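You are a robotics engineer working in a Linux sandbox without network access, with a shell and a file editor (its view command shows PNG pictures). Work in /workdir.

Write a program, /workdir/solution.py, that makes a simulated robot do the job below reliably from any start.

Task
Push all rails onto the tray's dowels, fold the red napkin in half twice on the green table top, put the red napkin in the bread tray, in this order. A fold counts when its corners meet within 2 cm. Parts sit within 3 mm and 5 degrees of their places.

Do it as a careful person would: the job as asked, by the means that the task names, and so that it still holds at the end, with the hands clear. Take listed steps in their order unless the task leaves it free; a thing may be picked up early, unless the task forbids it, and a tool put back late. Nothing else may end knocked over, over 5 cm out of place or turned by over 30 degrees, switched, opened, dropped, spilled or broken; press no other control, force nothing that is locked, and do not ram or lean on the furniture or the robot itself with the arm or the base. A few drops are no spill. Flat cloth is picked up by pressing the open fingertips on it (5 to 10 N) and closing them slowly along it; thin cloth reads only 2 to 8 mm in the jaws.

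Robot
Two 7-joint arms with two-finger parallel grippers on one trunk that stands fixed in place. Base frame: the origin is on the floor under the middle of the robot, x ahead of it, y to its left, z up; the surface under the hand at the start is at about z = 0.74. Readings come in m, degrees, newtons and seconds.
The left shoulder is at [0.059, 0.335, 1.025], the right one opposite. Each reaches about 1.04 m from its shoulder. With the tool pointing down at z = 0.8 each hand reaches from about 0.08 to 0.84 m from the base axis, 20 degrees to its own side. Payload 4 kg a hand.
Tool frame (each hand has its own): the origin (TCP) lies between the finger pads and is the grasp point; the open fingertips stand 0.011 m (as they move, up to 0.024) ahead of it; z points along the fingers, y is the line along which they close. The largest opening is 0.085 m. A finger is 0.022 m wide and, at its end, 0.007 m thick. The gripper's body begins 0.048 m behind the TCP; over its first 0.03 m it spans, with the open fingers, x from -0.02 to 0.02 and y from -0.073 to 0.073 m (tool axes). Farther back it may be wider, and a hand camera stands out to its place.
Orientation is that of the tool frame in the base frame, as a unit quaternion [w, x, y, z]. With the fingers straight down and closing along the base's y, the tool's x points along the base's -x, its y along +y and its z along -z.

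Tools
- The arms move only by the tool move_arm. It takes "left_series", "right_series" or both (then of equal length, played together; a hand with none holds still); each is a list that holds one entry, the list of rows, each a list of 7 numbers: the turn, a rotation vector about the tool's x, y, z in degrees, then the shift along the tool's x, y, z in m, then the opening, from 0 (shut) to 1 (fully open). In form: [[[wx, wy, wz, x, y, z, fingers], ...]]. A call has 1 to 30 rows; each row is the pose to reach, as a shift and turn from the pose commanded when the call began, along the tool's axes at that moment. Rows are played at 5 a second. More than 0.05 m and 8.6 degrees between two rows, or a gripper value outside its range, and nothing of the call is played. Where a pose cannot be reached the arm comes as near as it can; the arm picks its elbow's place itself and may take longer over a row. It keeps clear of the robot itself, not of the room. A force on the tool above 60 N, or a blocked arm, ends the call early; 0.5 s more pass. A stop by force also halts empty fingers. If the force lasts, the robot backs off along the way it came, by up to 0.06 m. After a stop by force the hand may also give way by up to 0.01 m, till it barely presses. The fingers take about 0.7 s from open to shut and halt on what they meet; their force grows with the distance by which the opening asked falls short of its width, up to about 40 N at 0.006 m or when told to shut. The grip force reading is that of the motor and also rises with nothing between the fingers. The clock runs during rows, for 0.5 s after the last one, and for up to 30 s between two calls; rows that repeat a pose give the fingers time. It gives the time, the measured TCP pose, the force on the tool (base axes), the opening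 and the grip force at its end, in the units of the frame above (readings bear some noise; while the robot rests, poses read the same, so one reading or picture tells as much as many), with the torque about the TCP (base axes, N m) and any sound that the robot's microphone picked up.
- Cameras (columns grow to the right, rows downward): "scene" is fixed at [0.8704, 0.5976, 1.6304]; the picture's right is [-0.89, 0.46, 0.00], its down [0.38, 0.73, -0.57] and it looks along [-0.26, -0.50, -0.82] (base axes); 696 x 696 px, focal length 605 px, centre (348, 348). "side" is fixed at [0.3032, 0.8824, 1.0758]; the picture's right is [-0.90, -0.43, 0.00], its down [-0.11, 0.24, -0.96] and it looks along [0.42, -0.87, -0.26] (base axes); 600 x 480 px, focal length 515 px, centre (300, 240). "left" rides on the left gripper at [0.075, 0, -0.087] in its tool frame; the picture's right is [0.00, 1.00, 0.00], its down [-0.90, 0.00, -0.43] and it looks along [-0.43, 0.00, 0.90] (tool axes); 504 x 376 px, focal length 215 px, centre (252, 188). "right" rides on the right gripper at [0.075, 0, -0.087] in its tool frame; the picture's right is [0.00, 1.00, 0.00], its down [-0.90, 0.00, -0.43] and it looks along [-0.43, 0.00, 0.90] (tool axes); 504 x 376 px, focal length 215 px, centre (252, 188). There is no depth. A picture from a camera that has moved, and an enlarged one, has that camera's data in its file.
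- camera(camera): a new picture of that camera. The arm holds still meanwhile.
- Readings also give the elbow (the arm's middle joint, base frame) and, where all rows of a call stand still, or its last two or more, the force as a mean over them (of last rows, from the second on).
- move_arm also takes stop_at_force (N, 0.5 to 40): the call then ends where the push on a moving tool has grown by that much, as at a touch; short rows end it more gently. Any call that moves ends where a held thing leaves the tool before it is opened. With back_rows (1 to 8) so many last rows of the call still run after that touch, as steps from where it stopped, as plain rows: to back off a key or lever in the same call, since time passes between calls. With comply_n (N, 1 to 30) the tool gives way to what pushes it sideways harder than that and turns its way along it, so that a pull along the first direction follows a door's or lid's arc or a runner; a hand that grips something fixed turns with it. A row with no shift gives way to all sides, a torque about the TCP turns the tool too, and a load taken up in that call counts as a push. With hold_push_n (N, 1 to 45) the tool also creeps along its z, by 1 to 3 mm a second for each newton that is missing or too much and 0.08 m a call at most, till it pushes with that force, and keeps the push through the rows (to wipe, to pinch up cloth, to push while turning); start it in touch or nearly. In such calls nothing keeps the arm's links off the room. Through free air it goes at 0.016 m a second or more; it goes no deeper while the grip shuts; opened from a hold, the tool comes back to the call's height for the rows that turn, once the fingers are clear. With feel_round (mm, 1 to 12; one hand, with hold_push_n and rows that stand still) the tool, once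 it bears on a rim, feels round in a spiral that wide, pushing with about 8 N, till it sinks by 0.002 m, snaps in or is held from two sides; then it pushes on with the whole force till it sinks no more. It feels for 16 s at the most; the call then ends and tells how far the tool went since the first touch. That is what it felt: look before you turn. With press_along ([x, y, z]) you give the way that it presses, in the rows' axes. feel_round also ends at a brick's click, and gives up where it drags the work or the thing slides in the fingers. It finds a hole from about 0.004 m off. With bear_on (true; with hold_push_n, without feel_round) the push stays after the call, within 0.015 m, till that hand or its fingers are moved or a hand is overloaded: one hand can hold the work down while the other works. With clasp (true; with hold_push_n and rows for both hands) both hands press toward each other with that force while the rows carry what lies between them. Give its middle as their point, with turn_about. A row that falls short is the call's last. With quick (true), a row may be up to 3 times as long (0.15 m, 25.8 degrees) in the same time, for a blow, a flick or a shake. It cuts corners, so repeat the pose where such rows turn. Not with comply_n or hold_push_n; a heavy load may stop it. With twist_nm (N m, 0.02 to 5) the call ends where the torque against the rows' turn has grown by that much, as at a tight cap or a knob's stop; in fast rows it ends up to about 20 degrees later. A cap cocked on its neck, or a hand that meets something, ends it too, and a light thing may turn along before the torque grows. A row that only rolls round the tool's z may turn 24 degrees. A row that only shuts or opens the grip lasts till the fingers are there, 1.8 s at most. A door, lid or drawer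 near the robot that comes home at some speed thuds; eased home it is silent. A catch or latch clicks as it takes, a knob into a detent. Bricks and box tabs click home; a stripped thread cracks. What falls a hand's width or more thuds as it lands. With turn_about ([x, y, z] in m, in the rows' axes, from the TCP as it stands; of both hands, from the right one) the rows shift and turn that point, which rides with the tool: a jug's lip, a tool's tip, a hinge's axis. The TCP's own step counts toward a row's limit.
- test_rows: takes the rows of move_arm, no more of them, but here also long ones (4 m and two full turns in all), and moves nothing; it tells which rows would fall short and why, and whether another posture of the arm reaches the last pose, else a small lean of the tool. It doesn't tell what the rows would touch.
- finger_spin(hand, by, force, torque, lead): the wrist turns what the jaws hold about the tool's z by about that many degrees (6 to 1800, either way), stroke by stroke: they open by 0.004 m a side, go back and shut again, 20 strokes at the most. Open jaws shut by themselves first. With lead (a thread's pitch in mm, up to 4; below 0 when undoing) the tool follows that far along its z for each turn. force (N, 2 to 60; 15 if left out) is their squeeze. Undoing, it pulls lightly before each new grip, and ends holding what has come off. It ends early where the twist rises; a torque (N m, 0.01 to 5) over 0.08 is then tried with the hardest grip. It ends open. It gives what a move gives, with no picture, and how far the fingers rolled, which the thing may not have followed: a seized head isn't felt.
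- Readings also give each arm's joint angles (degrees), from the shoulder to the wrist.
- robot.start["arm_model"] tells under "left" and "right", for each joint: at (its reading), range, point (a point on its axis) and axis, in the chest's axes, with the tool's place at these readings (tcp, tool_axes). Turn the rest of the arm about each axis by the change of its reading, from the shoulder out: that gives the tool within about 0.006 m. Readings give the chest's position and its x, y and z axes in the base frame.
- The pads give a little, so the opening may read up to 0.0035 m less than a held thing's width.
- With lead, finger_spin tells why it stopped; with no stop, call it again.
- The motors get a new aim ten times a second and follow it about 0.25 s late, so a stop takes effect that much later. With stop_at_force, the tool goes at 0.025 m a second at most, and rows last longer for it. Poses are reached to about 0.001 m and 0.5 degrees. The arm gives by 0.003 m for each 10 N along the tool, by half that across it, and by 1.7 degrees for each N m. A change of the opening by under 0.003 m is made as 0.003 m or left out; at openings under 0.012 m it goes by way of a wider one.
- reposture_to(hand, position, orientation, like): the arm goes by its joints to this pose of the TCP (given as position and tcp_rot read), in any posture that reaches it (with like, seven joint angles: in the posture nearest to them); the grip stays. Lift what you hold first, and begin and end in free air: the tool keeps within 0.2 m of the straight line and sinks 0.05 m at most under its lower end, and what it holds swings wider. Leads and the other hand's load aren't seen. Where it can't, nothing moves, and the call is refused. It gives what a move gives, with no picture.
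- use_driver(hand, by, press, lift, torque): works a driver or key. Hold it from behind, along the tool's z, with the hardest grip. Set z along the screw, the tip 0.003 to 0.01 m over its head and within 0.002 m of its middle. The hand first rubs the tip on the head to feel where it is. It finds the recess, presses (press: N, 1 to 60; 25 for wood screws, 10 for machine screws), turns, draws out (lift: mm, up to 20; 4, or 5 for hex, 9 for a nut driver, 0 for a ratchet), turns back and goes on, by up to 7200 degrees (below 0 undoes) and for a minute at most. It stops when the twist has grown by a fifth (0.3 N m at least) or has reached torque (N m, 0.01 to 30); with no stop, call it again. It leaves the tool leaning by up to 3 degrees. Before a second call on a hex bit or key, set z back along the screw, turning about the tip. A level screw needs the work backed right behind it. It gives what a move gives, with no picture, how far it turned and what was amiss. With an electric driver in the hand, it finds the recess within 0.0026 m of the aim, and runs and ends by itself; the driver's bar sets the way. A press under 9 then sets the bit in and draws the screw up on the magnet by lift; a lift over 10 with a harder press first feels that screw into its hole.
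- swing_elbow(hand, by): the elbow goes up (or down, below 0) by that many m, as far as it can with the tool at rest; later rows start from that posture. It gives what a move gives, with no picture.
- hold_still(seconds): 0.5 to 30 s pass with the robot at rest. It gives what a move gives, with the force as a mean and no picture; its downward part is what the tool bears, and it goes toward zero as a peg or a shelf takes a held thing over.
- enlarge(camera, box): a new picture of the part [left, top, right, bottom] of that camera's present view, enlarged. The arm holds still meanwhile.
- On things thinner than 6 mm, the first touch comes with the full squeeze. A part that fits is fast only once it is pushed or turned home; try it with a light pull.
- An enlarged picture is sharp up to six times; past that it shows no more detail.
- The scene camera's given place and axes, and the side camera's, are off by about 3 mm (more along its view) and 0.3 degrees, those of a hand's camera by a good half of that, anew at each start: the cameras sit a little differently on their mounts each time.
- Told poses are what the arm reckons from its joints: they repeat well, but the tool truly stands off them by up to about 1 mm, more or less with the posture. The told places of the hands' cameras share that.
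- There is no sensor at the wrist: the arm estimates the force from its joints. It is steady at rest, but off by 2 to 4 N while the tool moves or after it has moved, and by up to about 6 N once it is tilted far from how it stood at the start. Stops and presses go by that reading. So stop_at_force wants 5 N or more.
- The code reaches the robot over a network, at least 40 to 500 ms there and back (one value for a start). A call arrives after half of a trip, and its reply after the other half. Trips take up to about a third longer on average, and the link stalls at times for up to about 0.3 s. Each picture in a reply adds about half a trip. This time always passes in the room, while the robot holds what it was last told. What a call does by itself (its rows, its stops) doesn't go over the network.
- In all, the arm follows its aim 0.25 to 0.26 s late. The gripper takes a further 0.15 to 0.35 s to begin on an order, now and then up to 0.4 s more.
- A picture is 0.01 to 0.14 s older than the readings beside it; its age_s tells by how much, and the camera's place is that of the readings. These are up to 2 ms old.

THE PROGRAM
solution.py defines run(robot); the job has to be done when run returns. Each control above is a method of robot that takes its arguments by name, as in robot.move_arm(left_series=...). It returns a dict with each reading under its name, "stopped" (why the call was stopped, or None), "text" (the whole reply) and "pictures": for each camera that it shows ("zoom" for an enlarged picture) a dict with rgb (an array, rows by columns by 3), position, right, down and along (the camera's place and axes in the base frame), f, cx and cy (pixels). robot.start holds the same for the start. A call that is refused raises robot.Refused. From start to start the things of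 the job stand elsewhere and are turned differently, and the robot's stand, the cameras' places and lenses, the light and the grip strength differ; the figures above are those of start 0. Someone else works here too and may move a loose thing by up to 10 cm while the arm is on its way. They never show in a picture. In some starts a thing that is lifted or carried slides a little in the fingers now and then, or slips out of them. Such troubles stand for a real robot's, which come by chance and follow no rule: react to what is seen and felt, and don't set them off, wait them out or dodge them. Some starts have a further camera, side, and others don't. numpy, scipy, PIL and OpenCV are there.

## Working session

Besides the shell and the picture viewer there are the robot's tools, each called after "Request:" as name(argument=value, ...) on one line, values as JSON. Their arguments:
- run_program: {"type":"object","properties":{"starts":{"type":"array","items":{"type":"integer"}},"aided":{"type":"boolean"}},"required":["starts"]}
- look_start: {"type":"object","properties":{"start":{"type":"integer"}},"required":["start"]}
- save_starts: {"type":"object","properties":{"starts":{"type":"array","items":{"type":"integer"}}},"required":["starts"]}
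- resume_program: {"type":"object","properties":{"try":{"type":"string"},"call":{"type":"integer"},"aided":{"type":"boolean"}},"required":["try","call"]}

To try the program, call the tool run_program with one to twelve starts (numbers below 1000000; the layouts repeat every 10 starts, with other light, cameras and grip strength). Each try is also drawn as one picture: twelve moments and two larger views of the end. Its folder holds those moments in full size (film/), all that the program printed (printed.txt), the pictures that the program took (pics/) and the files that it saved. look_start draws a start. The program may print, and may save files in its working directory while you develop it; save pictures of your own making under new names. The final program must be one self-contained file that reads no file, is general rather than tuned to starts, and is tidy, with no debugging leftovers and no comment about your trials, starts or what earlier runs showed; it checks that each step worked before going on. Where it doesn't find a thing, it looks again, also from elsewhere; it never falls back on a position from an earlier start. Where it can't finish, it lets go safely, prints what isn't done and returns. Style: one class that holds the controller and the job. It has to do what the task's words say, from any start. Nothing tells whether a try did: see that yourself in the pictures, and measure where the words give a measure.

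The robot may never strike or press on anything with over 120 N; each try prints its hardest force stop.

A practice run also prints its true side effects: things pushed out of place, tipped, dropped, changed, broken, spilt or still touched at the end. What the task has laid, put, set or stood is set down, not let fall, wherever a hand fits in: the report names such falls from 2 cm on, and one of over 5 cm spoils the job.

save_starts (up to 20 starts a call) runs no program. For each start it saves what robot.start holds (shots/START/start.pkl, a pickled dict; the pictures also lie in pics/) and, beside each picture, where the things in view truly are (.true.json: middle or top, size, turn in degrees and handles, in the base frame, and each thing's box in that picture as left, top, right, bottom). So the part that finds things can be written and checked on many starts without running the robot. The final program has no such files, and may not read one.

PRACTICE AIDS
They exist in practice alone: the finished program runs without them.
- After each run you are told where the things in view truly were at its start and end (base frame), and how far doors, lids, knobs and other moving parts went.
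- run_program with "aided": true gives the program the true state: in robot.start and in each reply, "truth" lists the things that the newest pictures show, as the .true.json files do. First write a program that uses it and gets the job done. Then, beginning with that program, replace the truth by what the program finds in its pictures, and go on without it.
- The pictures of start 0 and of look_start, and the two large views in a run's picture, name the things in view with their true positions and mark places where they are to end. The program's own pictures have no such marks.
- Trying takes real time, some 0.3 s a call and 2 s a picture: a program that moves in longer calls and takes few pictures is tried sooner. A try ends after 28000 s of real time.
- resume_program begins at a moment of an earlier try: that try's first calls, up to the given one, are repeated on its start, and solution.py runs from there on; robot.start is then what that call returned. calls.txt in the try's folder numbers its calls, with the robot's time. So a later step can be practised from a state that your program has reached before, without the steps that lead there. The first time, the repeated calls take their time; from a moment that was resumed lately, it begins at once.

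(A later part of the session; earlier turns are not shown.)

```bash
cd /workdir; cat src/e_cloth.py
```

```text
    # ------------------------------------------------------------------ seeing the napkin

    @staticmethod
    def cloth_at(view, points):
        """At a 2-D array of points: 1 where a view shows cloth, -1 where none, 0 where it is blind."""
        return sample(np.where(view["gripper"], 0, 2 * view["napkin"] - 1), project(view, points))

    def view_napkin(self):
        """A picture from straight above the napkin's near edge; notes the cells that it covers."""
        for aside in (0.0, 0.0, -0.2, 0.0, 0.2, 0.0, 0.0):
            if self.napkin is None:
                views = self.survey(aside)
            else:
                hand, other = HANDS if self.napkin[1] > 0.12 else HANDS[::-1]
                above = np.r_[min(self.napkin[0], 0.7) - 0.012, self.napkin[1], self.table_z + 0.275]
                self.travel({hand: [self.rise(hand, 0.13), Way(above, tool(0, 25), 1.0)],
                             other: self.lookout(other)}, settle=1)
                views = [self.look(hand)]
            cloth = morph(self.mapped(views, "napkin", 0.003) > 0, cv2.MORPH_OPEN, 2)
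            self.cover = largest(cloth & morph(self.table, cv2.MORPH_DILATE, 25))
            points, expected = self.grid[self.cover], self.napkin
            self.napkin = np.r_[points[:, 0].min(), points[:, 1].mean()] if len(points) > 1000 else None
            if (expected is not None and self.napkin is not None
                    and (np.abs(self.napkin - expected) < [0.025, 0.06]).all()):
                return views[0]
        raise Setback("the napkin is not in view")

    def measure_bench(self):
        """The frame in which the napkin is worked: on the table's near edge, clear of the tray."""
        self.travel({"left": self.lookout("left"),
                     "right": [self.rise("right", 0.13),
                               Way(np.array([0.49, 0.0, self.table_z + 0.25]), tool(0, 25), 1.0)]}, settle=1)
        view = self.look("right")
        x, y = np.meshgrid(np.arange(0.4, 0.65, 0.0005), np.arange(-0.1, 0.35, 0.005))
        green = sample(view["green"], project(view, np.stack([x, y, np.full_like(x, self.table_z)], -1)))
        step = np.diff(cv2.blur(cv2.blur(green, (21, 1)), (21, 1)), axis=1)
        clear = step.max(1) > 0.04
        x, y = x[0, np.argmax(step, axis=1)][clear], y[clear, 0]
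        if len(x) < 15:
            raise Setback("the table's edge cannot be made out")
        line = cv2.fitLine(np.float32(np.c_[x, y] * 1000), cv2.DIST_HUBER, 0, 0.01, 0.01).ravel()
        slope, y = line[0] / line[1], max(0.0, box_points(self.tray, *TRAY_SIZE[:2])[:, 1].max() + 0.21)
        self.bench = Pose(np.array([line[2] / 1000 + slope * (y - line[3] / 1000), y, self.table_z]),
                          turn(UP, -np.degrees(np.arctan(slope))))

    def fit_corner(self, view, point, inward, search):
        """The square corner near a point; `inward` is the heading of its bisector.

        Tells how well the outline fits, and how well the stripes of one of the napkin's own corners.
        """
        point = np.r_[point[:2], self.table_z + 0.002]
        for step, swing in ((search / 6, 4.0), (0.001, 1.5)):
            along, off = np.meshgrid(np.linspace(0.004, 0.036, 9), np.array([-3, -1.2, 1.2, 3]) * step)
            marks = np.stack([np.r_[along, off], np.r_[off, along], np.zeros((8, 9))], -1).reshape(-1, 3)
            places = point + step * np.c_[np.indices((13, 13)).reshape(2, -1).T - 6, np.zeros(169)]
            headings = inward + swing * np.arange(-4, 5)
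            cloth = self.cloth_at(view, np.vstack([places[:, None] + marks @ turn(UP, heading - 45).T
                                                   for heading in headings]))
            scores = (cloth * np.sign(marks[:, :2].min(1))).mean(1)
            best = int(np.argmax(scores))
            point, inward = places[best % 169], headings[best // 169]
        inside = np.stack([*np.meshgrid(*[np.arange(0.002, 0.052, 0.001)] * 2), np.zeros((50, 50))], -1)
        stripes = np.exp(-(wrap(inside[..., :2] - STRIPE, STRIPE_PITCH) / 0.003) ** 2).max(-1)
        redness = sample(view["redness"], project(view, point + inside @ turn(UP, inward - 45).T))
        pattern = cv2.matchTemplate(-redness, np.float32(stripes[4:-4, 4:-4]), cv2.TM_CCOEFF_NORMED).max()
        return Corner(point, inward, scores[best], pattern)

    def trace_outline(self):
        """Points round the napkin; for each, the share of cloth about it and the heading to that cloth."""
        ring = max(cv2.findContours(self.cover.astype(np.uint8), cv2.RETR_EXTERNAL, cv2.CHAIN_APPROX_NONE)[0],
                   key=len)[:, 0]
        kernel, offsets = disc(10) / disc(10).sum(), np.indices((21, 21)) - 10
        share, x, y = (cv2.filter2D(np.float32(self.cover), -1, kernel * weight)[ring[:, 1], ring[:, 0]]
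                       for weight in (1, *offsets))
        points = self.grid[ring[:, 1], ring[:, 0]] + self.table_z * UP
        return points, share, np.degrees(np.arctan2(y, x))

    def outline_tips(self, bluntest):
        """The places where the napkin's outline stands out, the sharpest first."""
        points, share, inward = self.trace_outline()
        tips = []
        for i in np.argsort(share):
            if share[i] < bluntest and all(np.linalg.norm(points[i] - tip.p) > 0.025 for tip in tips):
                tips.append(Corner(points[i], inward[i]))
        return tips

    def own_corners(self, view):
        """The napkin's own corners that lie flat and free, the clearest first."""
        corners = (self.fit_corner(view, tip.p, tip.inward, 0.012) for tip in self.outline_tips(0.42))
        return sorted((corner for corner in corners if corner.fit > 0.8 and corner.pattern > 0.52),
                      key=lambda corner: -corner.pattern)

    def hem_likeness(self, view, points, inward):
        """Along the outline, how clearly the stripe that borders a hem runs beside it."""
        depths = np.arange(0.003, 0.031, 0.001)
        lines = points[:, None] + 0.002 * UP + depths[:, None] * np.array([*map(level, inward)])[:, None]
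        redness = uniform_filter1d(sample(view["redness"], project(view, lines)), 17, axis=0, mode="wrap")
        stripe = redness[:, np.abs(depths - STRIPE + 0.001) < 0.005].min(1)
        flanks = np.minimum(redness[:, :4].max(1), redness[:, depths > STRIPE + 0.009].min(1))
        return np.clip((flanks - stripe - 0.05) / 0.2, 0, 1)

    def hem_ends(self, view, corner):
        """Along both hems from a corner: the length that is seen, and the tip in which it ends."""
        points, share, inward = self.trace_outline()
        likeness = self.hem_likeness(view, points, inward) - np.clip(5 * (share - 0.6), 0, 1)
        start = np.argmin(np.linalg.norm(points - corner.p, axis=1))
        for sense in (1, -1):
            walk = (start + sense * np.arange(0, len(points) // 2, 3)) % len(points)
            steps = np.r_[0, np.linalg.norm(np.diff(points[walk], axis=0), axis=1)]
            notches = np.maximum.accumulate(np.maximum(share[walk] - 0.6, 0))
            merit = np.cumsum(steps * (likeness[walk] - 0.12)) - 0.15 * share[walk] - 0.3 * notches
            if self.half_open():
                merit -= np.abs((points[walk] - corner.p) @ turn(UP, corner.inward - 45))[:, :2].min(1)
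            fitting = (np.cumsum(steps) < NAPKIN) & (np.linalg.norm(points[walk] - corner.p, axis=1) > 0.14)
            if fitting.any():
                i = walk[fitting][np.argmax(merit[fitting])]
                yield merit[fitting].max(), corner, Corner(points[i], inward[i])

    def half_open(self):
        return self.cover.sum() * CELL ** 2 > 0.42 * NAPKIN ** 2

    def lies_open(self, view):
        """Whether the napkin lies spread out, with both corners of its near hem flat and free."""
        ends = self.next_hem(0)
        corners = [] if ends is None else self.own_corners(view)
        return bool(corners) and all(min(np.linalg.norm(corner.p - end) for corner in corners) < 0.02
                                     for end in ends)

    def next_hem(self, folds):
        """The left and right end of the hem to grip next; None unless the shape fits so many folds.

        Of the napkin folded twice that is its last crease, which holds all layers together.
        """
        points = self.grid[self.cover][:, :2]
        box = np.c_[cv2.boxPoints(cv2.minAreaRect(np.float32(points))), np.full(4, self.table_z)]
        facing, hems = level(self.crease if folds == 2 else 20), []
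        for ends in permutations(box, 2):
            hem = hem_between(*ends)
            size = np.linalg.norm(ends[0] - ends[1]), 2 * hem.R[:, 0] @ (box.mean(0) - hem.p)
            if (all(least < side < most for side, (least, most) in zip(size, SHAPES[folds]))
                    and len(points) * CELL ** 2 > 0.85 * np.prod(size) and (folds or hem.R[0, 0] > 0.7)):
                hems.append(ends)
        return max(hems, key=lambda ends: hem_between(*ends).R[:, 0] @ facing, default=None)

    def check_cloth(self, hand, point):
        """Make sure, by a hand's camera, that the cloth about a point still lies as it was seen."""
        near = np.linalg.norm(self.grid[..., :2] - point[:2], axis=-1) < 0.055
        seen = self.cloth_at(self.look(hand), self.grid[near][None] + (self.table_z + 0.004) * UP)[0]
        parts = morph(self.cover, cv2.MORPH_ERODE, 2), ~morph(self.cover, cv2.MORPH_DILATE, 4)
        inside, outside = (seen[part[near]].sum() / max(np.abs(seen[part[near]]).sum(), 1) for part in parts)
        if inside < 0.45 or outside > -0.8:
            raise Setback("the napkin is no longer where it was seen")

    # ------------------------------------------------------------------ handling the napkin

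    @staticmethod
    def hem_ways(frame, hold, places):
        """Ways for hands that hold a hem, through places: its x and z in a frame, lean, opening."""
        def way(grip, x, z, lean, opening=None):
            R = frame.R @ turn([0, -1, 0], lean) @ grip.R
            return Way(frame.p + frame.R @ (grip.p + [x, 0, z]) - TIP * R[:, 2], R, opening)

        return {hand: [way(grip, *place) for place in places] for hand, grip in hold.items()}

    def carry(self, frame, places, **options):
        """Move the held hem through places, and make sure that it is still held."""
        self.travel(self.hem_ways(frame, self.hold, places), **options)
        if min(map(self.gap, self.hold)) < EMPTY:
            raise Setback("the napkin has " + SLIPPED)

    def release(self, frame, places, **options):
        paths, self.hold = self.hem_ways(frame, self.hold, places), {}
        self.play(paths, **options)
        self.napkin = frame.p[:2] + [places[0][0], 0]

    def touch(self, hand, depth):
        """Lower fingertips that are within `depth` of the cloth until they bear on it."""
        if not self.shift(hand, -(depth + 0.01) * UP, step=0.005, stop_at_force=6):
            raise Setback("the fingers felt nothing under them")

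    def pinch_pose(self, hand, corner):
        """The pose that pinches a corner across its bisector, leaning as little as reach allows."""
        heading = 135 * SIDE[hand] + wrap(corner.inward + 45 * SIDE[hand])
        if heading * SIDE[hand] > 150:
            heading -= 180 * SIDE[hand]
        spot = corner.p + 0.022 * level(corner.inward)
        for lean in (0, 15, -15, 30, -30, 40, -40) if spot[0] > self.bench.p[0] + 0.015 else ():
            R = tool(heading, lean)
            p = spot - TIP * R[:, 2]
            if self.spare_reach(hand, p + 0.075 * UP, R) > 0:
                return Pose(p, R)
        return None

    def pinch(self, plan):
        """Press the open fingertips on each hand's corner, then close them slowly along the cloth."""
        poses = {hand: self.pinch_pose(hand, corner) for hand, corner in plan.items()}
        self.travel({hand: [self.rise(hand, 0.11), Way(poses[hand].p + 0.075 * UP, poses[hand].R, 0.55)]
                     if hand in plan else self.lookout(hand) for hand in HANDS}, settle=1)
        for hand, corner in plan.items():
            self.check_cloth(hand, corner.p)
            clear = 0.05 if self.inside_tray(corner.p, 0.04) else 0.018
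            self.move(hand, poses[hand].p + clear * UP)
            self.touch(hand, clear)
        for hand, (_, R) in poses.items():
            self.move(hand, opening=0.0, rows=10, hold_push_n=8, press_along=[*map(float, -R[2])])
            if self.gap(hand) < EMPTY:
                raise Setback("the pinch caught no cloth")
            heading = 135 if R[:, 0] @ level(plan[hand].inward) < 0 else -45
            self.hold[hand] = Pose(np.zeros(3), tool(heading * SIDE[hand], 10, -90 * SIDE[hand]))

    def hang(self):
        """Hang the napkin from its pinched corners, and draw it taut between them."""
        half = min(0.1, np.linalg.norm(np.ptp([self.aim[hand].p for hand in self.hold], axis=0)) / 2)
        for hand, grip in self.hold.items():
            grip.p[:] = 0.02, half * SIDE[hand], 0
        self.play({hand: [Way(self.aim[hand].p + 0.12 * UP)] for hand in self.hold}, step=0.04)
        self.carry(self.bench, [(0.04, 0.34, 0)], step=0.04, settle=1)
        if len(self.hold) == 2:
            before = self.aim["left"].p - self.aim["right"].p
            self.play({hand: [Way(self.aim[hand].p + (0.152 - half) * SIDE[hand] * self.bench.R[:, 1])]
                       for hand in HANDS}, step=0.005, stop_at_force=6)
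            self.aim = {hand: self.pose(hand) for hand in HANDS}
            gained = (self.aim["left"].p - self.aim["right"].p - before) @ self.bench.R[:, 1]
            for hand, grip in self.hold.items():
                grip.p[1] += SIDE[hand] * (gained - 0.014) / 2

    def draw_in(self):
        """Hang the held hem before the table and draw the cloth in over the edge, which lays it flat."""
        self.carry(self.bench, [(0.0, 0.38, 0), (-0.11, 0.38, 0)], step=0.035, settle=2)
        self.carry(self.bench, [(-0.11, 0.2, 10), (0.047, 0.19, 15), (0.147, 0.17, 20), (0.28, 0.11, 30)],
                   step=0.035)

    def lay_out(self):
        """Lay the hanging napkin out at full length and let go of it."""
        x, lean = (0.32, 30) if len(self.hold) == 2 else (0.37, 40)
        self.draw_in()
        self.carry(self.bench, [(x, 0.02, lean)], step=0.03)
        self.release(self.bench, [(x, 0.02, lean, 0.5), (x - 0.02, 0.1, lean)], rows=3)
        self.napkin = self.bench.p[:2] + [0.1, 0]

    def pinch_plans(self, view):
        """Corners for the hands to hang the napkin from, those most likely to open it first."""
        def apart(pair):
            return np.abs(pair[0].p - pair[1].p)

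        corners, tips = self.own_corners(view), self.outline_tips(0.52)
        hems = [hem for corner in corners for hem in self.hem_ends(view, corner)]
        pairs = [*sorted(combinations(corners, 2), key=lambda pair: max(pair[0].p[0], pair[1].p[0])),
                 *(hem[1:] for hem in sorted(hems, key=lambda hem: -hem[0])),
                 *sorted(combinations(tips[:6], 2), key=lambda pair: apart(pair)[0] - 2 * apart(pair)[1])]
        plans = [dict(zip(HANDS, sorted(pair, key=lambda corner: -corner.p[1]))) for pair in pairs
                 if apart(pair)[1] > max(0.125, 0.8 * apart(pair)[0])
                 and np.linalg.norm(apart(pair)) < NAPKIN + 0.012]
        plans += [{HANDS[int(corner.p[1] < 0)]: corner} for corner in corners + tips]
        return [plan for plan in plans if all(self.pinch_pose(*item) for item in plan.items())]

    def spread(self, view, attempt):
        """Pinch the napkin up, hang it and lay it out."""
        plans = self.pinch_plans(view)
        if not plans:
            raise Setback("the napkin lies out of reach")
        self.pinch(plans[attempt // 2 % len(plans)])
        self.hang()
        self.lay_out()
        self.draped = False

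    def press(self, places, R, opening):
        """Set each hand's fingertips down on its place on the napkin."""
        self.travel({hand: [self.rise(hand, 0.1), Way(places[hand] + 0.08 * UP, R, opening),
                            Way(places[hand] + 0.045 * UP)]
                     if hand in places else self.lookout(hand) for hand in HANDS})
        for hand in places:
            self.touch(hand, 0.03)

    def slide(self, paths):
        """Slide the pressing fingertips level through ways, and lift them off."""
        for hand, ways in paths.items():
            z = self.aim[hand].p[2] - 0.002
            ways[:] = [Way(np.r_[p[:2], z], R) for p, R, _ in (Way(self.aim[hand].p), *ways)]
        self.play(paths, step=0.015, settle=1)
        self.play({hand: [Way(self.aim[hand].p + 0.07 * UP)] for hand in paths})

    def drag(self, hem, x):
        """Press on the napkin and slide it until its hem lies along the table's edge, x inside it."""
        goal = shifted(self.bench, x)
        angle = wrap(heading_of(goal.R[:, 0]) - heading_of(hem.R[:, 0]))
        if self.folds == 0:
            places, opening = {hand: shifted(hem, 0.06, 0.12 * SIDE[hand]).p for hand in HANDS}, 0.5
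        else:
            ahead = 0.06 if x < 0 else NAPKIN / 2 / self.folds
            places, opening = {HANDS[int(hem.p[1] < 0.03)]: shifted(hem, ahead).p}, 1.0
        if self.folds == 1:
            angle += np.clip(angle, -TWIST_LAG, TWIST_LAG)
        R = tool(-angle / 2, 10)
        self.press(places, R, opening)
        parts = np.linspace(0, angle, int(abs(angle) / 8) + 2)[int(self.folds == 0):]
        self.slide({hand: [Way(compose(goal, compose(inverse(hem), self.aim[hand])).p, turn(UP, part) @ R)
                           for part in parts] for hand in places})
        self.napkin, self.crease = goal.p[:2], 0.0

    def drape(self, view):
        """Slide a side that is folded in over the table's edge, where it falls open, and back.

        False unless the napkin lies half open, in reach, and with just one free corner at the front.
        """
        corners = [corner for corner in self.own_corners(view) if 15 < abs(wrap(corner.inward)) < 75]
        if len(corners) != 1 or not self.half_open():
            return False
        corner, = corners
        side, R = -1 if wrap(corner.inward) < 0 else 1, tool(0, 25)
        frame = Pose(np.r_[corner.p[:2], self.table_z], turn(UP, corner.inward - 45 * side))
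        near, far, apart = HANDS[side > 0], HANDS[side < 0], np.array([0.15, 0.13 * side, 0])
        spots = {near: shifted(frame, 0.04, 0.04 * side).p, far: shifted(frame, 0.19, 0.17 * side).p}
        places = {hand: spot - TIP * R[:, 2] * [1, 1, 0] for hand, spot in spots.items()}
        if (sample(self.cover, cells([list(spots.values())])).min() < 1
                or self.spare_reach(far, places[far] + 0.08 * UP, R) < 0):
            return False
        self.draped = True
        self.press(places, R, 0.0)
        paths = {near: [], far: []}
        for x, y, angle in DRAPE:
            p = shifted(self.bench, x, 0.03 + y * side).p
            paths[far].append(Way(p))
            paths[near].append(Way(p - self.bench.R @ turn(UP, angle * side) @ apart))
        self.slide(paths)
        self.napkin = self.bench.p[:2] + [0.06, 0.03]
        return True

    def scoop(self, hem, width, grips, splay):
        """Grip an overhanging hem by its faces: one finger lifts it, the other closes on it from above.

        `grips` gives each hand's place along the hem.
        """
        def jaws(x, z, opening):
            """The place that puts the lower fingertip at x and z."""
            across, back = opening * JAW / 2, 0.013 * opening ** 2
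            return x + (across + back) * np.sqrt(0.5), z + (across - back) * np.sqrt(0.5), 45, opening

        middle = compose(inverse(self.bench), hem).p[1]
        hold = {hand: Pose(np.array([0, middle + y, 0]), tool(90 * SIDE[hand], -splay))
                for hand, y in grips.items()}
        paths = self.hem_ways(self.bench, hold, [jaws(-0.035, 0.06, 0.9)])
        self.travel({hand: [self.rise(hand, 0.11), *paths[hand]] if hand in hold else self.lookout(hand)
                     for hand in HANDS}, settle=1)
        for hand in hold:
            self.check_cloth(hand, hem.p + SIDE[hand] * width / 2 * hem.R[:, 1])
        self.travel(self.hem_ways(self.bench, hold, [jaws(-0.03, -0.03, 0.9)]))
        under = [jaws(x, z, 0.9) for x, z in ((-0.001, -0.03), (-0.001, -0.002), (0.003, 0.003))]
        self.play(self.hem_ways(self.bench, hold, under), step=0.012, settle=1)
        self.play(self.hem_ways(self.bench, hold, [jaws(0.003, 0.003, opening)
                                                   for opening in np.linspace(0.75, 0, 6)]), settle=1)
        if min(map(self.gap, hold)) < 2 * EMPTY:
            raise Setback("the jaws did not close on the hem")
        frame = compose(inverse(hem), self.bench)
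        self.hold = {hand: compose(frame, Pose(grip.p + [0.003, 0, 0], grip.R)) for hand, grip in hold.items()}
        self.carry(hem, [(0.0, 0.04, 45)], step=0.02)

    def lower_hem(self, guess, width, search):
        """The frame of the hem that lies on the table below the held one, by both hands' cameras."""
        corners = [self.fit_corner(self.look(hand), guess.p + SIDE[hand] * width / 2 * guess.R[:, 1],
                                   heading_of(guess.R[:, 0]) - 45 * SIDE[hand], search) for hand in HANDS]
        if (min(corner.fit for corner in corners) < 0.5
                or abs(np.linalg.norm(corners[0].p - corners[1].p) - width) > 0.02):
            raise Setback("the lower edge does not lie flat")
        return hem_between(*(np.r_[corner.p[:2], self.table_z] for corner in corners))

    def fold(self, hem, width):
        """Hang the napkin from a hem, lay its lower half down and bring the hem onto the lower edge.

        The way back follows the line on which the upper layer hangs slack and drags nothing.
        """
        splay = 17 if self.folds else -150 * self.bench.p[1]
        self.scoop(hem, width, {hand: SIDE[hand] * (width / 2 - 0.024) for hand in HANDS}, splay)
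        self.carry(self.bench, [(0.017, 0.2, 25)], step=0.04)
        self.draw_in()
        lower = shifted(self.bench, 0.06)
        self.carry(lower, [(0.135, 0.15, 10)], step=0.025, settle=1)
        lower = self.lower_hem(lower, width, 0.042)
        self.carry(lower, [(0.115, 0.145, 25), (0.065, 0.095, 35)], step=0.025, settle=1)
        lower = self.lower_hem(lower, width, 0.021)
        lower = Pose(lower.p + lower.R @ SHEAR * self.folds, lower.R)
        low = 0.019 if self.folds else 0.016
        self.carry(lower, [(0.05, 0.078, 45), (0.016, 0.042, 45), (0.004, low, 45)], step=0.015, settle=1)
        self.release(lower, [(0.004, low, 45, 0.17)] * 3 + [(-0.036, low + 0.012, 45), (-0.041, 0.1, 45)],
                     step=0.015)
        self.view_napkin()
        ends = self.next_hem(self.folds + 1)
        if ends is None or np.ptp(self.grid[self.cover] @ lower.R[:, 0]) > NAPKIN / 2 + 0.011:
            raise Setback("the fold's corners do not meet")
        self.folds, self.crease = self.folds + 1, 180.0

    def compartment(self):
        """The frame on the floor of the napkin's compartment, its x away from the robot."""
        return Pose(self.tray.p + self.tray.R @ [TRAY_INSIDE, 0, TRAY_SIZE[2] / 2],
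                    turn(UP, wrap(heading_of(self.tray.R[:, 0]), 180)))

    def inside_tray(self, points, margin):
        frame = self.compartment()
        return (np.abs((points - frame.p) @ frame.R)[..., :2] < np.add([0.111, 0.116], margin)).all(-1)

    def lies_in_tray(self, view):
        """Whether a view from above shows the napkin in its compartment, and still folded."""
        if not self.on_tray(np.r_[self.napkin, self.table_z]):
            return False
        self.track_tray([view], 0.02)
        points = self.grid[largest(self.mapped([view], "napkin", TRAY_TOP + 0.004) > 0)]
        sides = cv2.minAreaRect(np.float32(points[:, :2]))[1]
        return self.inside_tray(points, 0.02).mean() > 0.95 and 0.125 < min(sides) and max(sides) < 0.19

    def put_in_tray(self, hem, width):
        """Draw the folded napkin by its crease: round to the tray, over its side and into it.

        Its loose end trails all the way; hung from one hand, its layers would part and pleat.
        """
        self.scoop(hem, width, {"right": 0.0}, -11)
        pivot = shifted(hem, 0.105)
        for self.crease, radius in ((0, 0.1), (35, 0.11), (70, 0.12), (105, 0.135)):
            self.carry(Pose(pivot.p, turn(UP, self.crease) @ pivot.R), [(-radius, 0.07, 40)], step=0.015)
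        view = self.look("scene")
        if self.tray_misfit(view) > 0.002:
            self.find_tray([view, self.look("left")])
        middle, R = self.compartment()
        frame, self.crease = Pose(middle, turn(UP, 90) @ R), heading_of(R[:, 1])
        self.carry(frame, [(0.15, 0.09, 35), (0.04, 0.08, 30), (-0.03, 0.055, 22), (-0.068, 0.02, 18)],
                   step=0.015, settle=1)
        self.release(frame, [(-0.068, 0.02, 18, 0.25)] * 3 + [(-0.093, 0.08, 18)], step=0.015)

    def let_go_of_napkin(self):
        """Lay down cloth that is still held, and open and raise the hands."""
        self.aim = {hand: self.pose(hand) for hand in HANDS}
        self.hold = {hand: grip for hand, grip in self.hold.items() if self.gap(hand) >= EMPTY}
        height = min((self.aim[hand].p[2] - self.table_z for hand in self.hold), default=0.0)
        if self.folds == 2 and height > 0.04:
            self.shift("right", (0.04 - height) * UP, step=0.005, stop_at_force=6)
        elif height > 0.08:
            for hand in set(HANDS) - set(self.hold):
                self.travel({hand: self.lookout(hand)})
            self.lay_out()
        self.hold = {}
        paths = {hand: [Way(p + 0.003 * UP, opening=max(self.opening[hand], 0.4)),
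                        Way(p + 0.003 * UP - R[:, 2] * [0.056, 0.056, 0.016])]
                 for hand, (p, R) in self.aim.items() if p[2] < self.table_z + 0.08}
        if paths:
            self.play(paths, step=0.015, rows=3)

    def work_hem(self, view, ends, attempt):
        """Bring a hem over the table's edge, or, once it is there, fold or carry the napkin by it.

        Corners that stand out over the edge droop and look short; there the outline counts.
        """
        outline = hem_between(*ends)
        heading = heading_of(outline.R[:, 0])
        ends = np.array([[*self.fit_corner(view, end, heading - 45 * side, 0.012).p[:2], self.table_z]
                         for end, side in zip(ends, (1, -1))])
        hem, width = hem_between(*ends), np.linalg.norm(ends[0] - ends[1])
        inside = (ends - self.bench.p) @ self.bench.R[:, 0]
        if inside.max() < 0.002 or self.folds == 1:
            hem = shifted(outline, 0.0015, outline.R[:, 1] @ (hem.p - outline.p))
        (x, y, _), R = compose(inverse(self.bench), hem)
        askew, overhang = abs(heading_of(R[:, 0])), OVERHANG[self.folds] - 0.003 * (attempt % 2)
        if (inside.max() < 0.002 and abs(x + overhang - 0.001) < 0.005 and abs(y) < 0.02
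                and width / 2 * np.radians(askew) < 0.008):
            (self.fold if self.folds < 2 else self.put_in_tray)(hem, width)
        elif inside.min() > 0 and askew < 15:
            self.drag(hem, -overhang)
        else:
            self.drag(hem, 0.035)
            if inside.max() < 0.002:
                raise Setback("the hem did not stand out evenly")

    def fold_and_place_napkin(self):
        """Look at the napkin and do what its state calls for, until it lies folded in the tray."""
        failures, upset = 0, False
        for _ in range(45):
            try:
                if upset:
                    self.let_go_of_napkin()
                    self.travel({hand: self.lookout(hand) for hand in HANDS})
                    upset = False
                if self.bench is None:
                    self.view_tray()
                    self.measure_bench()
                view = self.view_napkin()
                if self.folds == 2 and self.lies_in_tray(view):
                    return
                if (self.cover & footprint(self.tray, *TRAY_SIZE[:2])).any():
                    self.folds, self.draped = None, True
                elif self.folds is None or self.next_hem(self.folds) is None:
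                    self.folds = 0 if self.lies_open(view) else None
                if self.folds is not None:
                    self.work_hem(view, self.next_hem(self.folds), failures)
                elif self.draped or not self.drape(view):
                    self.spread(view, failures)
                    failures = 0
            except Setback as setback:
                print("Once more:", setback)
                failures, upset = failures + 1, True
        raise Setback("the napkin does not lie folded in the tray")
```

```bash
cd /workdir; cat src/z_run.py; cat dev/k3.py dev/k5.py dev/full.py; cat tools/dev.sh tools/build.sh; cat dev/trace.py
```

```text
    # ------------------------------------------------------------------ the job

    def confirm_rails(self):
        self.check_slots(self.view_tray())
        if len(self.seated) < len(SLOTS):
            raise Setback("a rail is no longer seen on its dowels")

    def clear_hands(self):
        """Set down what is held, and raise the open hands."""
        for step in (self.let_go if self.bench is None else self.let_go_of_napkin,
                     lambda: self.play({hand: [self.rise(hand, 0.2), Way(opening=1.0)] for hand in HANDS})):
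            try:
                step()
            except Setback as setback:
                print("While letting go:", setback)

    def run(self):
        steps = [("pushing the rails onto the dowels", self.build_tray),
                 ("folding the napkin and putting it in the tray", self.fold_and_place_napkin),
                 ("the last check of the rails", self.confirm_rails)]
        try:
            while steps:
                steps[0][1]()
                del steps[0]
            print("The rails are on their dowels, and the folded napkin lies in the tray.")
        except Setback as setback:
            print("Stopped, since %s. Not done: %s." % (setback, "; ".join(name for name, _ in steps)))
        finally:
            self.clear_hands()


def run(robot):
    Job(robot).run()
_scoop = Job.scoop
def _scoop2(self, hem, width, grips, splay):
    return _scoop(self, hem, width, {"right": _Y}, splay)
Job.scoop = _scoop2
_Y = -0.016
def _main(job):
    job.fold_and_place_napkin()
def _show(self, tag): print(tag, _fmt(self.pose("right")), self.now["right_joint angles"], self.now["right_elbow"])
def _main(self):
    _show(self, "stuck")
    self.robot.camera(camera="side"); self.robot.camera(camera="scene")
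    p, R = self.pose("right")
    for name, d in (("up", [0, 0, .04]), ("fwd", [.04, 0, 0]), ("right", [0, -.04, 0]), ("left", [0, .04, 0]), ("fwdup", [.03, 0, .03]), ("down", [0, 0, -.02])):
        r = self.robot.test_rows(right_series=[[[0, 0, 0, *map(float, self.aim["right"].R.T @ d), 0.9]]])
        print(name, r["text"][:300].replace("\n", " | "))
    r = self.robot.swing_elbow(hand="right", by=0.1); self.now = r; _show(self, "elbow up"); print(r["text"][:200].replace("\n", " | "))
    self.aim["right"] = self.pose("right")
    try:
        self.travel({"right": self.lookout("right", -0.12)}); _show(self, "lookout")
    except Setback as e: print("x", e)
_carry = Job.carry
def _carry2(self, frame, places, **k):
    _carry(self, frame, places, **k)
    if self.folds is not None and places[-1][1] < 0.05: print("      carried", places[-1], "gaps", [self.gap(h) for h in HANDS])
Job.carry = _carry2
_left.update(spread=7, drag=14, fold=6, put_in_tray=3)
#!/bin/bash
# tools/dev.sh devfile [RUN CALL]: dev build, optionally with the Job's state at that call of that run
cd /workdir; cat dev/trace.py $1 > /tmp/d.py
if [ -n "$2" ]; then python3 -c "
import pickle,base64
s=pickle.load(open('runs/$2/state.pkl','rb'))
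print('_RESUME = (%d, %r)' % ($3, base64.b64encode(s[$3])))" >> /tmp/d.py; fi
tools/build.sh /tmp/d.py
#!/bin/bash
cd /workdir; cat src/[a-z]_*.py $1 > ${2:-solution.py}; python3 -m py_compile ${2:-solution.py}


# ======================= development tracing (not part of the final file)
import time as _time, functools as _ft, traceback as _tb
np.set_printoptions(precision=4, suppress=True, linewidth=220)
import sys as _sys, builtins as _bi
_log = open("log.txt", "w")
_count = [0, 14]
def print(*a, **k):
    _bi.print(*a, file=_log, flush=True)
    if a and isinstance(a[0], str) and a[0][:1].isupper():
        _count[0] += a[0].startswith("Once more")
        if _count[0] <= 5 or not a[0].startswith("Once more"): _bi.print(str(" ".join(map(str, a))).replace("; the commanded pose is now the measured one", "")[:130])
        if _count[0] > _count[1] and a[0].startswith("Once more"): raise RuntimeError("too many setbacks")
def _swivel(out, h):
    w, x, y, z = out[h + "_tcp_rot"]; R = Rotation.from_quat([x, y, z, w]).as_matrix()
    a = unit(np.array(out[h + "_position"]) - WRIST * R[:, 2] - SHOULDER[h]); e = np.array(out[h + "_elbow"]) - SHOULDER[h]
    left = unit(np.cross(UP, a)); up = np.cross(a, left)
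    return np.degrees(np.arctan2(SIDE[h] * e @ left, e @ up))
class _Spy:
    def __init__(s, r):
        s.job = None; s._r = r; s.start = r.start; s.Refused = r.Refused; s.n = 0; s.t = r.start.get("time", 0); s.truth = r.start.get("truth"); s.last = r.start
    def __getattr__(s, name):
        f = getattr(s._r, name)
        def g(**k):
            if s.job is not None: _states[s.n] = _snap(s.job)
            s.n += 1
            out = f(**k)
            s.t = out.get("time", s.t)
            if out.get("truth") is not None: s.truth = out["truth"]
            if name == "move_arm":
                s.last = out
                print("      swivel [%d]" % s.n, *["%s %.0f" % (h, _swivel(out, h)) for h in HANDS])
                extra = [l for l in out["text"].split("\n") if l and not l.startswith(("stop", "time", "left_", "right_", "chest", "left joints", "right joints"))]
                if out["stopped"] or extra: print("      [%d] %s %s" % (s.n, (out["stopped"] or "").split("; the commanded")[0].replace("stopped in ", "").replace("the force on the tool changed by as much as was asked", "touch")[:110], str(extra)[:260] if extra else ""))
            return out
        return g
def _fmt(x):
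    if isinstance(x, Pose):
        e = Rotation.from_matrix(x.R).as_euler("ZYX", degrees=True)
        return "P(%s|%s)" % (np.round(x.p, 4), np.round(e, 1))
    if isinstance(x, dict): return "view" if "rgb" in x else "{%s}" % ", ".join("%s: %s" % (k, _fmt(v)) for k, v in x.items())
    if isinstance(x, (list, tuple)): return "(" + ", ".join(_fmt(i) for i in x[:8]) + ")"
    if isinstance(x, np.ndarray): return str(np.round(x, 4)) if x.size < 13 else "arr%s" % (x.shape,)
    if isinstance(x, float): return "%.4f" % x
    return str(x)
_depth = [0]
_left = dict(spread=5, drag=12, fold=5, put_in_tray=3)
def _wrap(name):
    f = getattr(Job, name)
    @_ft.wraps(f)
    def g(self, *a, **k):
        pad = "  " * _depth[0]
        _left[name] = _left.get(name, 999) - 1
        if _left[name] < 0: raise RuntimeError("dev limit on " + name)
        if name in _ENTER: print("%s> %s %s  [call %d t=%.0f]" % (pad, name, _fmt(a)[:200], self.robot.n, self.robot.t))
        _depth[0] += 1; t0 = _time.process_time()
        try:
            r = f(self, *a, **k)
        except Setback as e:
            print("%s! %s: %s [call %d]" % (pad, name, e, self.robot.n)); raise
        finally:
            _depth[0] -= 1
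        if r is not None or name not in _ENTER: print("%s< %s = %s [call %d cpu %.1f]" % (pad, name, _fmt(r)[:600], self.robot.n, _time.process_time() - t0))
        if name in _AFTER: _AFTER[name](self, pad, r, *a)
        return r
    setattr(Job, name, g)
def _true(self, name):
    return [t for t in (self.robot.truth or []) if name in t["name"] and "centre" in t]
def _tray(self, pad, r, *a):
    t = _true(self, "bread tray")
    if t and self.tray is not None: print(pad, "  tray", _fmt(self.tray), "err mm", np.round((self.tray.p - t[0]["centre"])[:2] * 1000, 1), "true yaw", t[0]["yaw"], "tilt", t[0]["tilt"], "table_z %.4f" % self.table_z)
def _rails(self, pad, r, *a):
    print(pad, "  true:", [(t["name"][0], t["centre"], t["yaw"], t["tilt"]) for t in _true(self, "rail")])
def _push(self, pad, r, goal):
    print(pad, '  off goal mm', np.round((self.pose('right').p - goal.p) * 1000, 1), self.now['right_ft_force'])
_ENTER = set("measure_tray slide_tray draw_tray_near put_tray_back pick_rail lay_rail fetch_rail seat_rail rescue_rail hand_over push_rail draw_off_dowel".split())
_AFTER = dict(find_tray=_tray, track_tray=_tray, measure_tray=_tray, find_rails=_rails, check_slots=lambda self, pad, r, *a: (print(pad, '  seated', self.seated), _rails(self, pad, r)), push_rail=_push, rescue_rail=_rails)
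def _napkin(self, pad, r=None, *a):
    if self.robot.truth is None: return
    t = [t for t in self.robot.truth if "own_corners" in t]
    if t:
        c = np.array(t[0]["own_corners"]); d = np.linalg.norm(c[:, None] - c, axis=-1) * 1000
        print(pad, "  napkin", str(np.round(c * 1000).astype(int).tolist()).replace(" ", ""), "open", t[0]["lies_open"], "pairs", np.sort(d[np.triu_indices(4, 1)]).astype(int))
def _viewed(self, pad, r, *a):
    sides = np.sort(cv2.minAreaRect(np.float32(self.grid[self.cover][:, :2]))[1])
    print(pad, "  sides", sides, "fill %.2f" % (self.cover.sum() * CELL ** 2 / sides.prod()), "folds", self.folds); _napkin(self, pad)
def _gaps(self, pad, r, *a): print(pad, "  gaps", [self.gap(h) for h in HANDS], _fmt(self.hold))
_ENTER |= set("spread drape hang pinch lay_out drag scoop fold put_in_tray".split())
_AFTER.update(view_napkin=_viewed, scoop=_gaps, pinch=_gaps, measure_bench=lambda self, pad, r: print(pad, "  bench", _fmt(self.bench)),
              lies_open=lambda *a: None, own_corners=lambda *a: None, lies_in_tray=lambda *a: None)
_fit = Job.fit_corner
def _fit_corner(self, view, point, inward, search):
    r = _fit(self, view, point, inward, search)
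    if search > 0.02: print("      lower corner", _fmt(r)); _napkin(self, "    ")
    return r
Job.fit_corner = _fit_corner
for _n in sorted(_ENTER | set(_AFTER) | set("calibrate fit_body find_hole rail_in_hand free_place".split())):
    if hasattr(Job, _n): _wrap(_n)
import pickle as _pk, zlib as _zl, base64 as _b64
_states = {}
def _snap(job):
    return _zl.compress(_pk.dumps({k: _plain(v) for k, v in vars(job).items() if k not in ("robot", "now", "grid")}), 1)
def _plain(v):
    if isinstance(v, tuple): return ("#", type(v).__name__, [_plain(i) for i in v])
    if isinstance(v, list): return [_plain(i) for i in v]
    if isinstance(v, dict): return {k: _plain(i) for k, i in v.items()}
    return v
def _rich(v):
    if isinstance(v, tuple): return tuple(map(_rich, v[2])) if v[1] == "tuple" else globals()[v[1]](*map(_rich, v[2]))
    if isinstance(v, list): return [_rich(i) for i in v]
    if isinstance(v, dict): return {k: _rich(i) for k, i in v.items()}
    return v
_RESUME = None
def _P(p, e): return Pose(np.array(p, float), Rotation.from_euler("ZYX", e, degrees=True).as_matrix())
def run(robot):
    job = Job(_Spy(robot)); job.robot.job = job
    if _RESUME:
        job.robot.n = _RESUME[0]
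        vars(job).update(_rich(_pk.loads(_zl.decompress(_b64.b64decode(_RESUME[1])))))
    try:
        _main(job)
    except Exception:
        print("Crash", _tb.format_exc()[-140:]); _tb.print_exc(file=_log)
    _states[job.robot.n] = _snap(job); _pk.dump(_states, open("state.pkl", "wb"))
    print("END call", job.robot.n, "t", job.robot.t)
def _main(job):
    job.run()
_AFTER["calibrate"] = lambda self, pad, r, hand: print(pad, "mount", hand, self.mount[hand].p * 1000, self.calibrated)
_misfit = Job.tray_misfit
def _misfit2(self, view):
    r = _misfit(self, view)
    if view["camera"] == "scene" or r > 0.001: print("      misfit", view["camera"], "%.4f" % r)
    return r
Job.tray_misfit = _misfit2
_release = Job.release
def _release2(self, *a, **k):
    _release(self, *a, **k)
    if self.folds == 2: print("      elbow", self.now["right_elbow"], self.now["right_joint angles"], self.now["right_ft_force"])
Job.release = _release2
```

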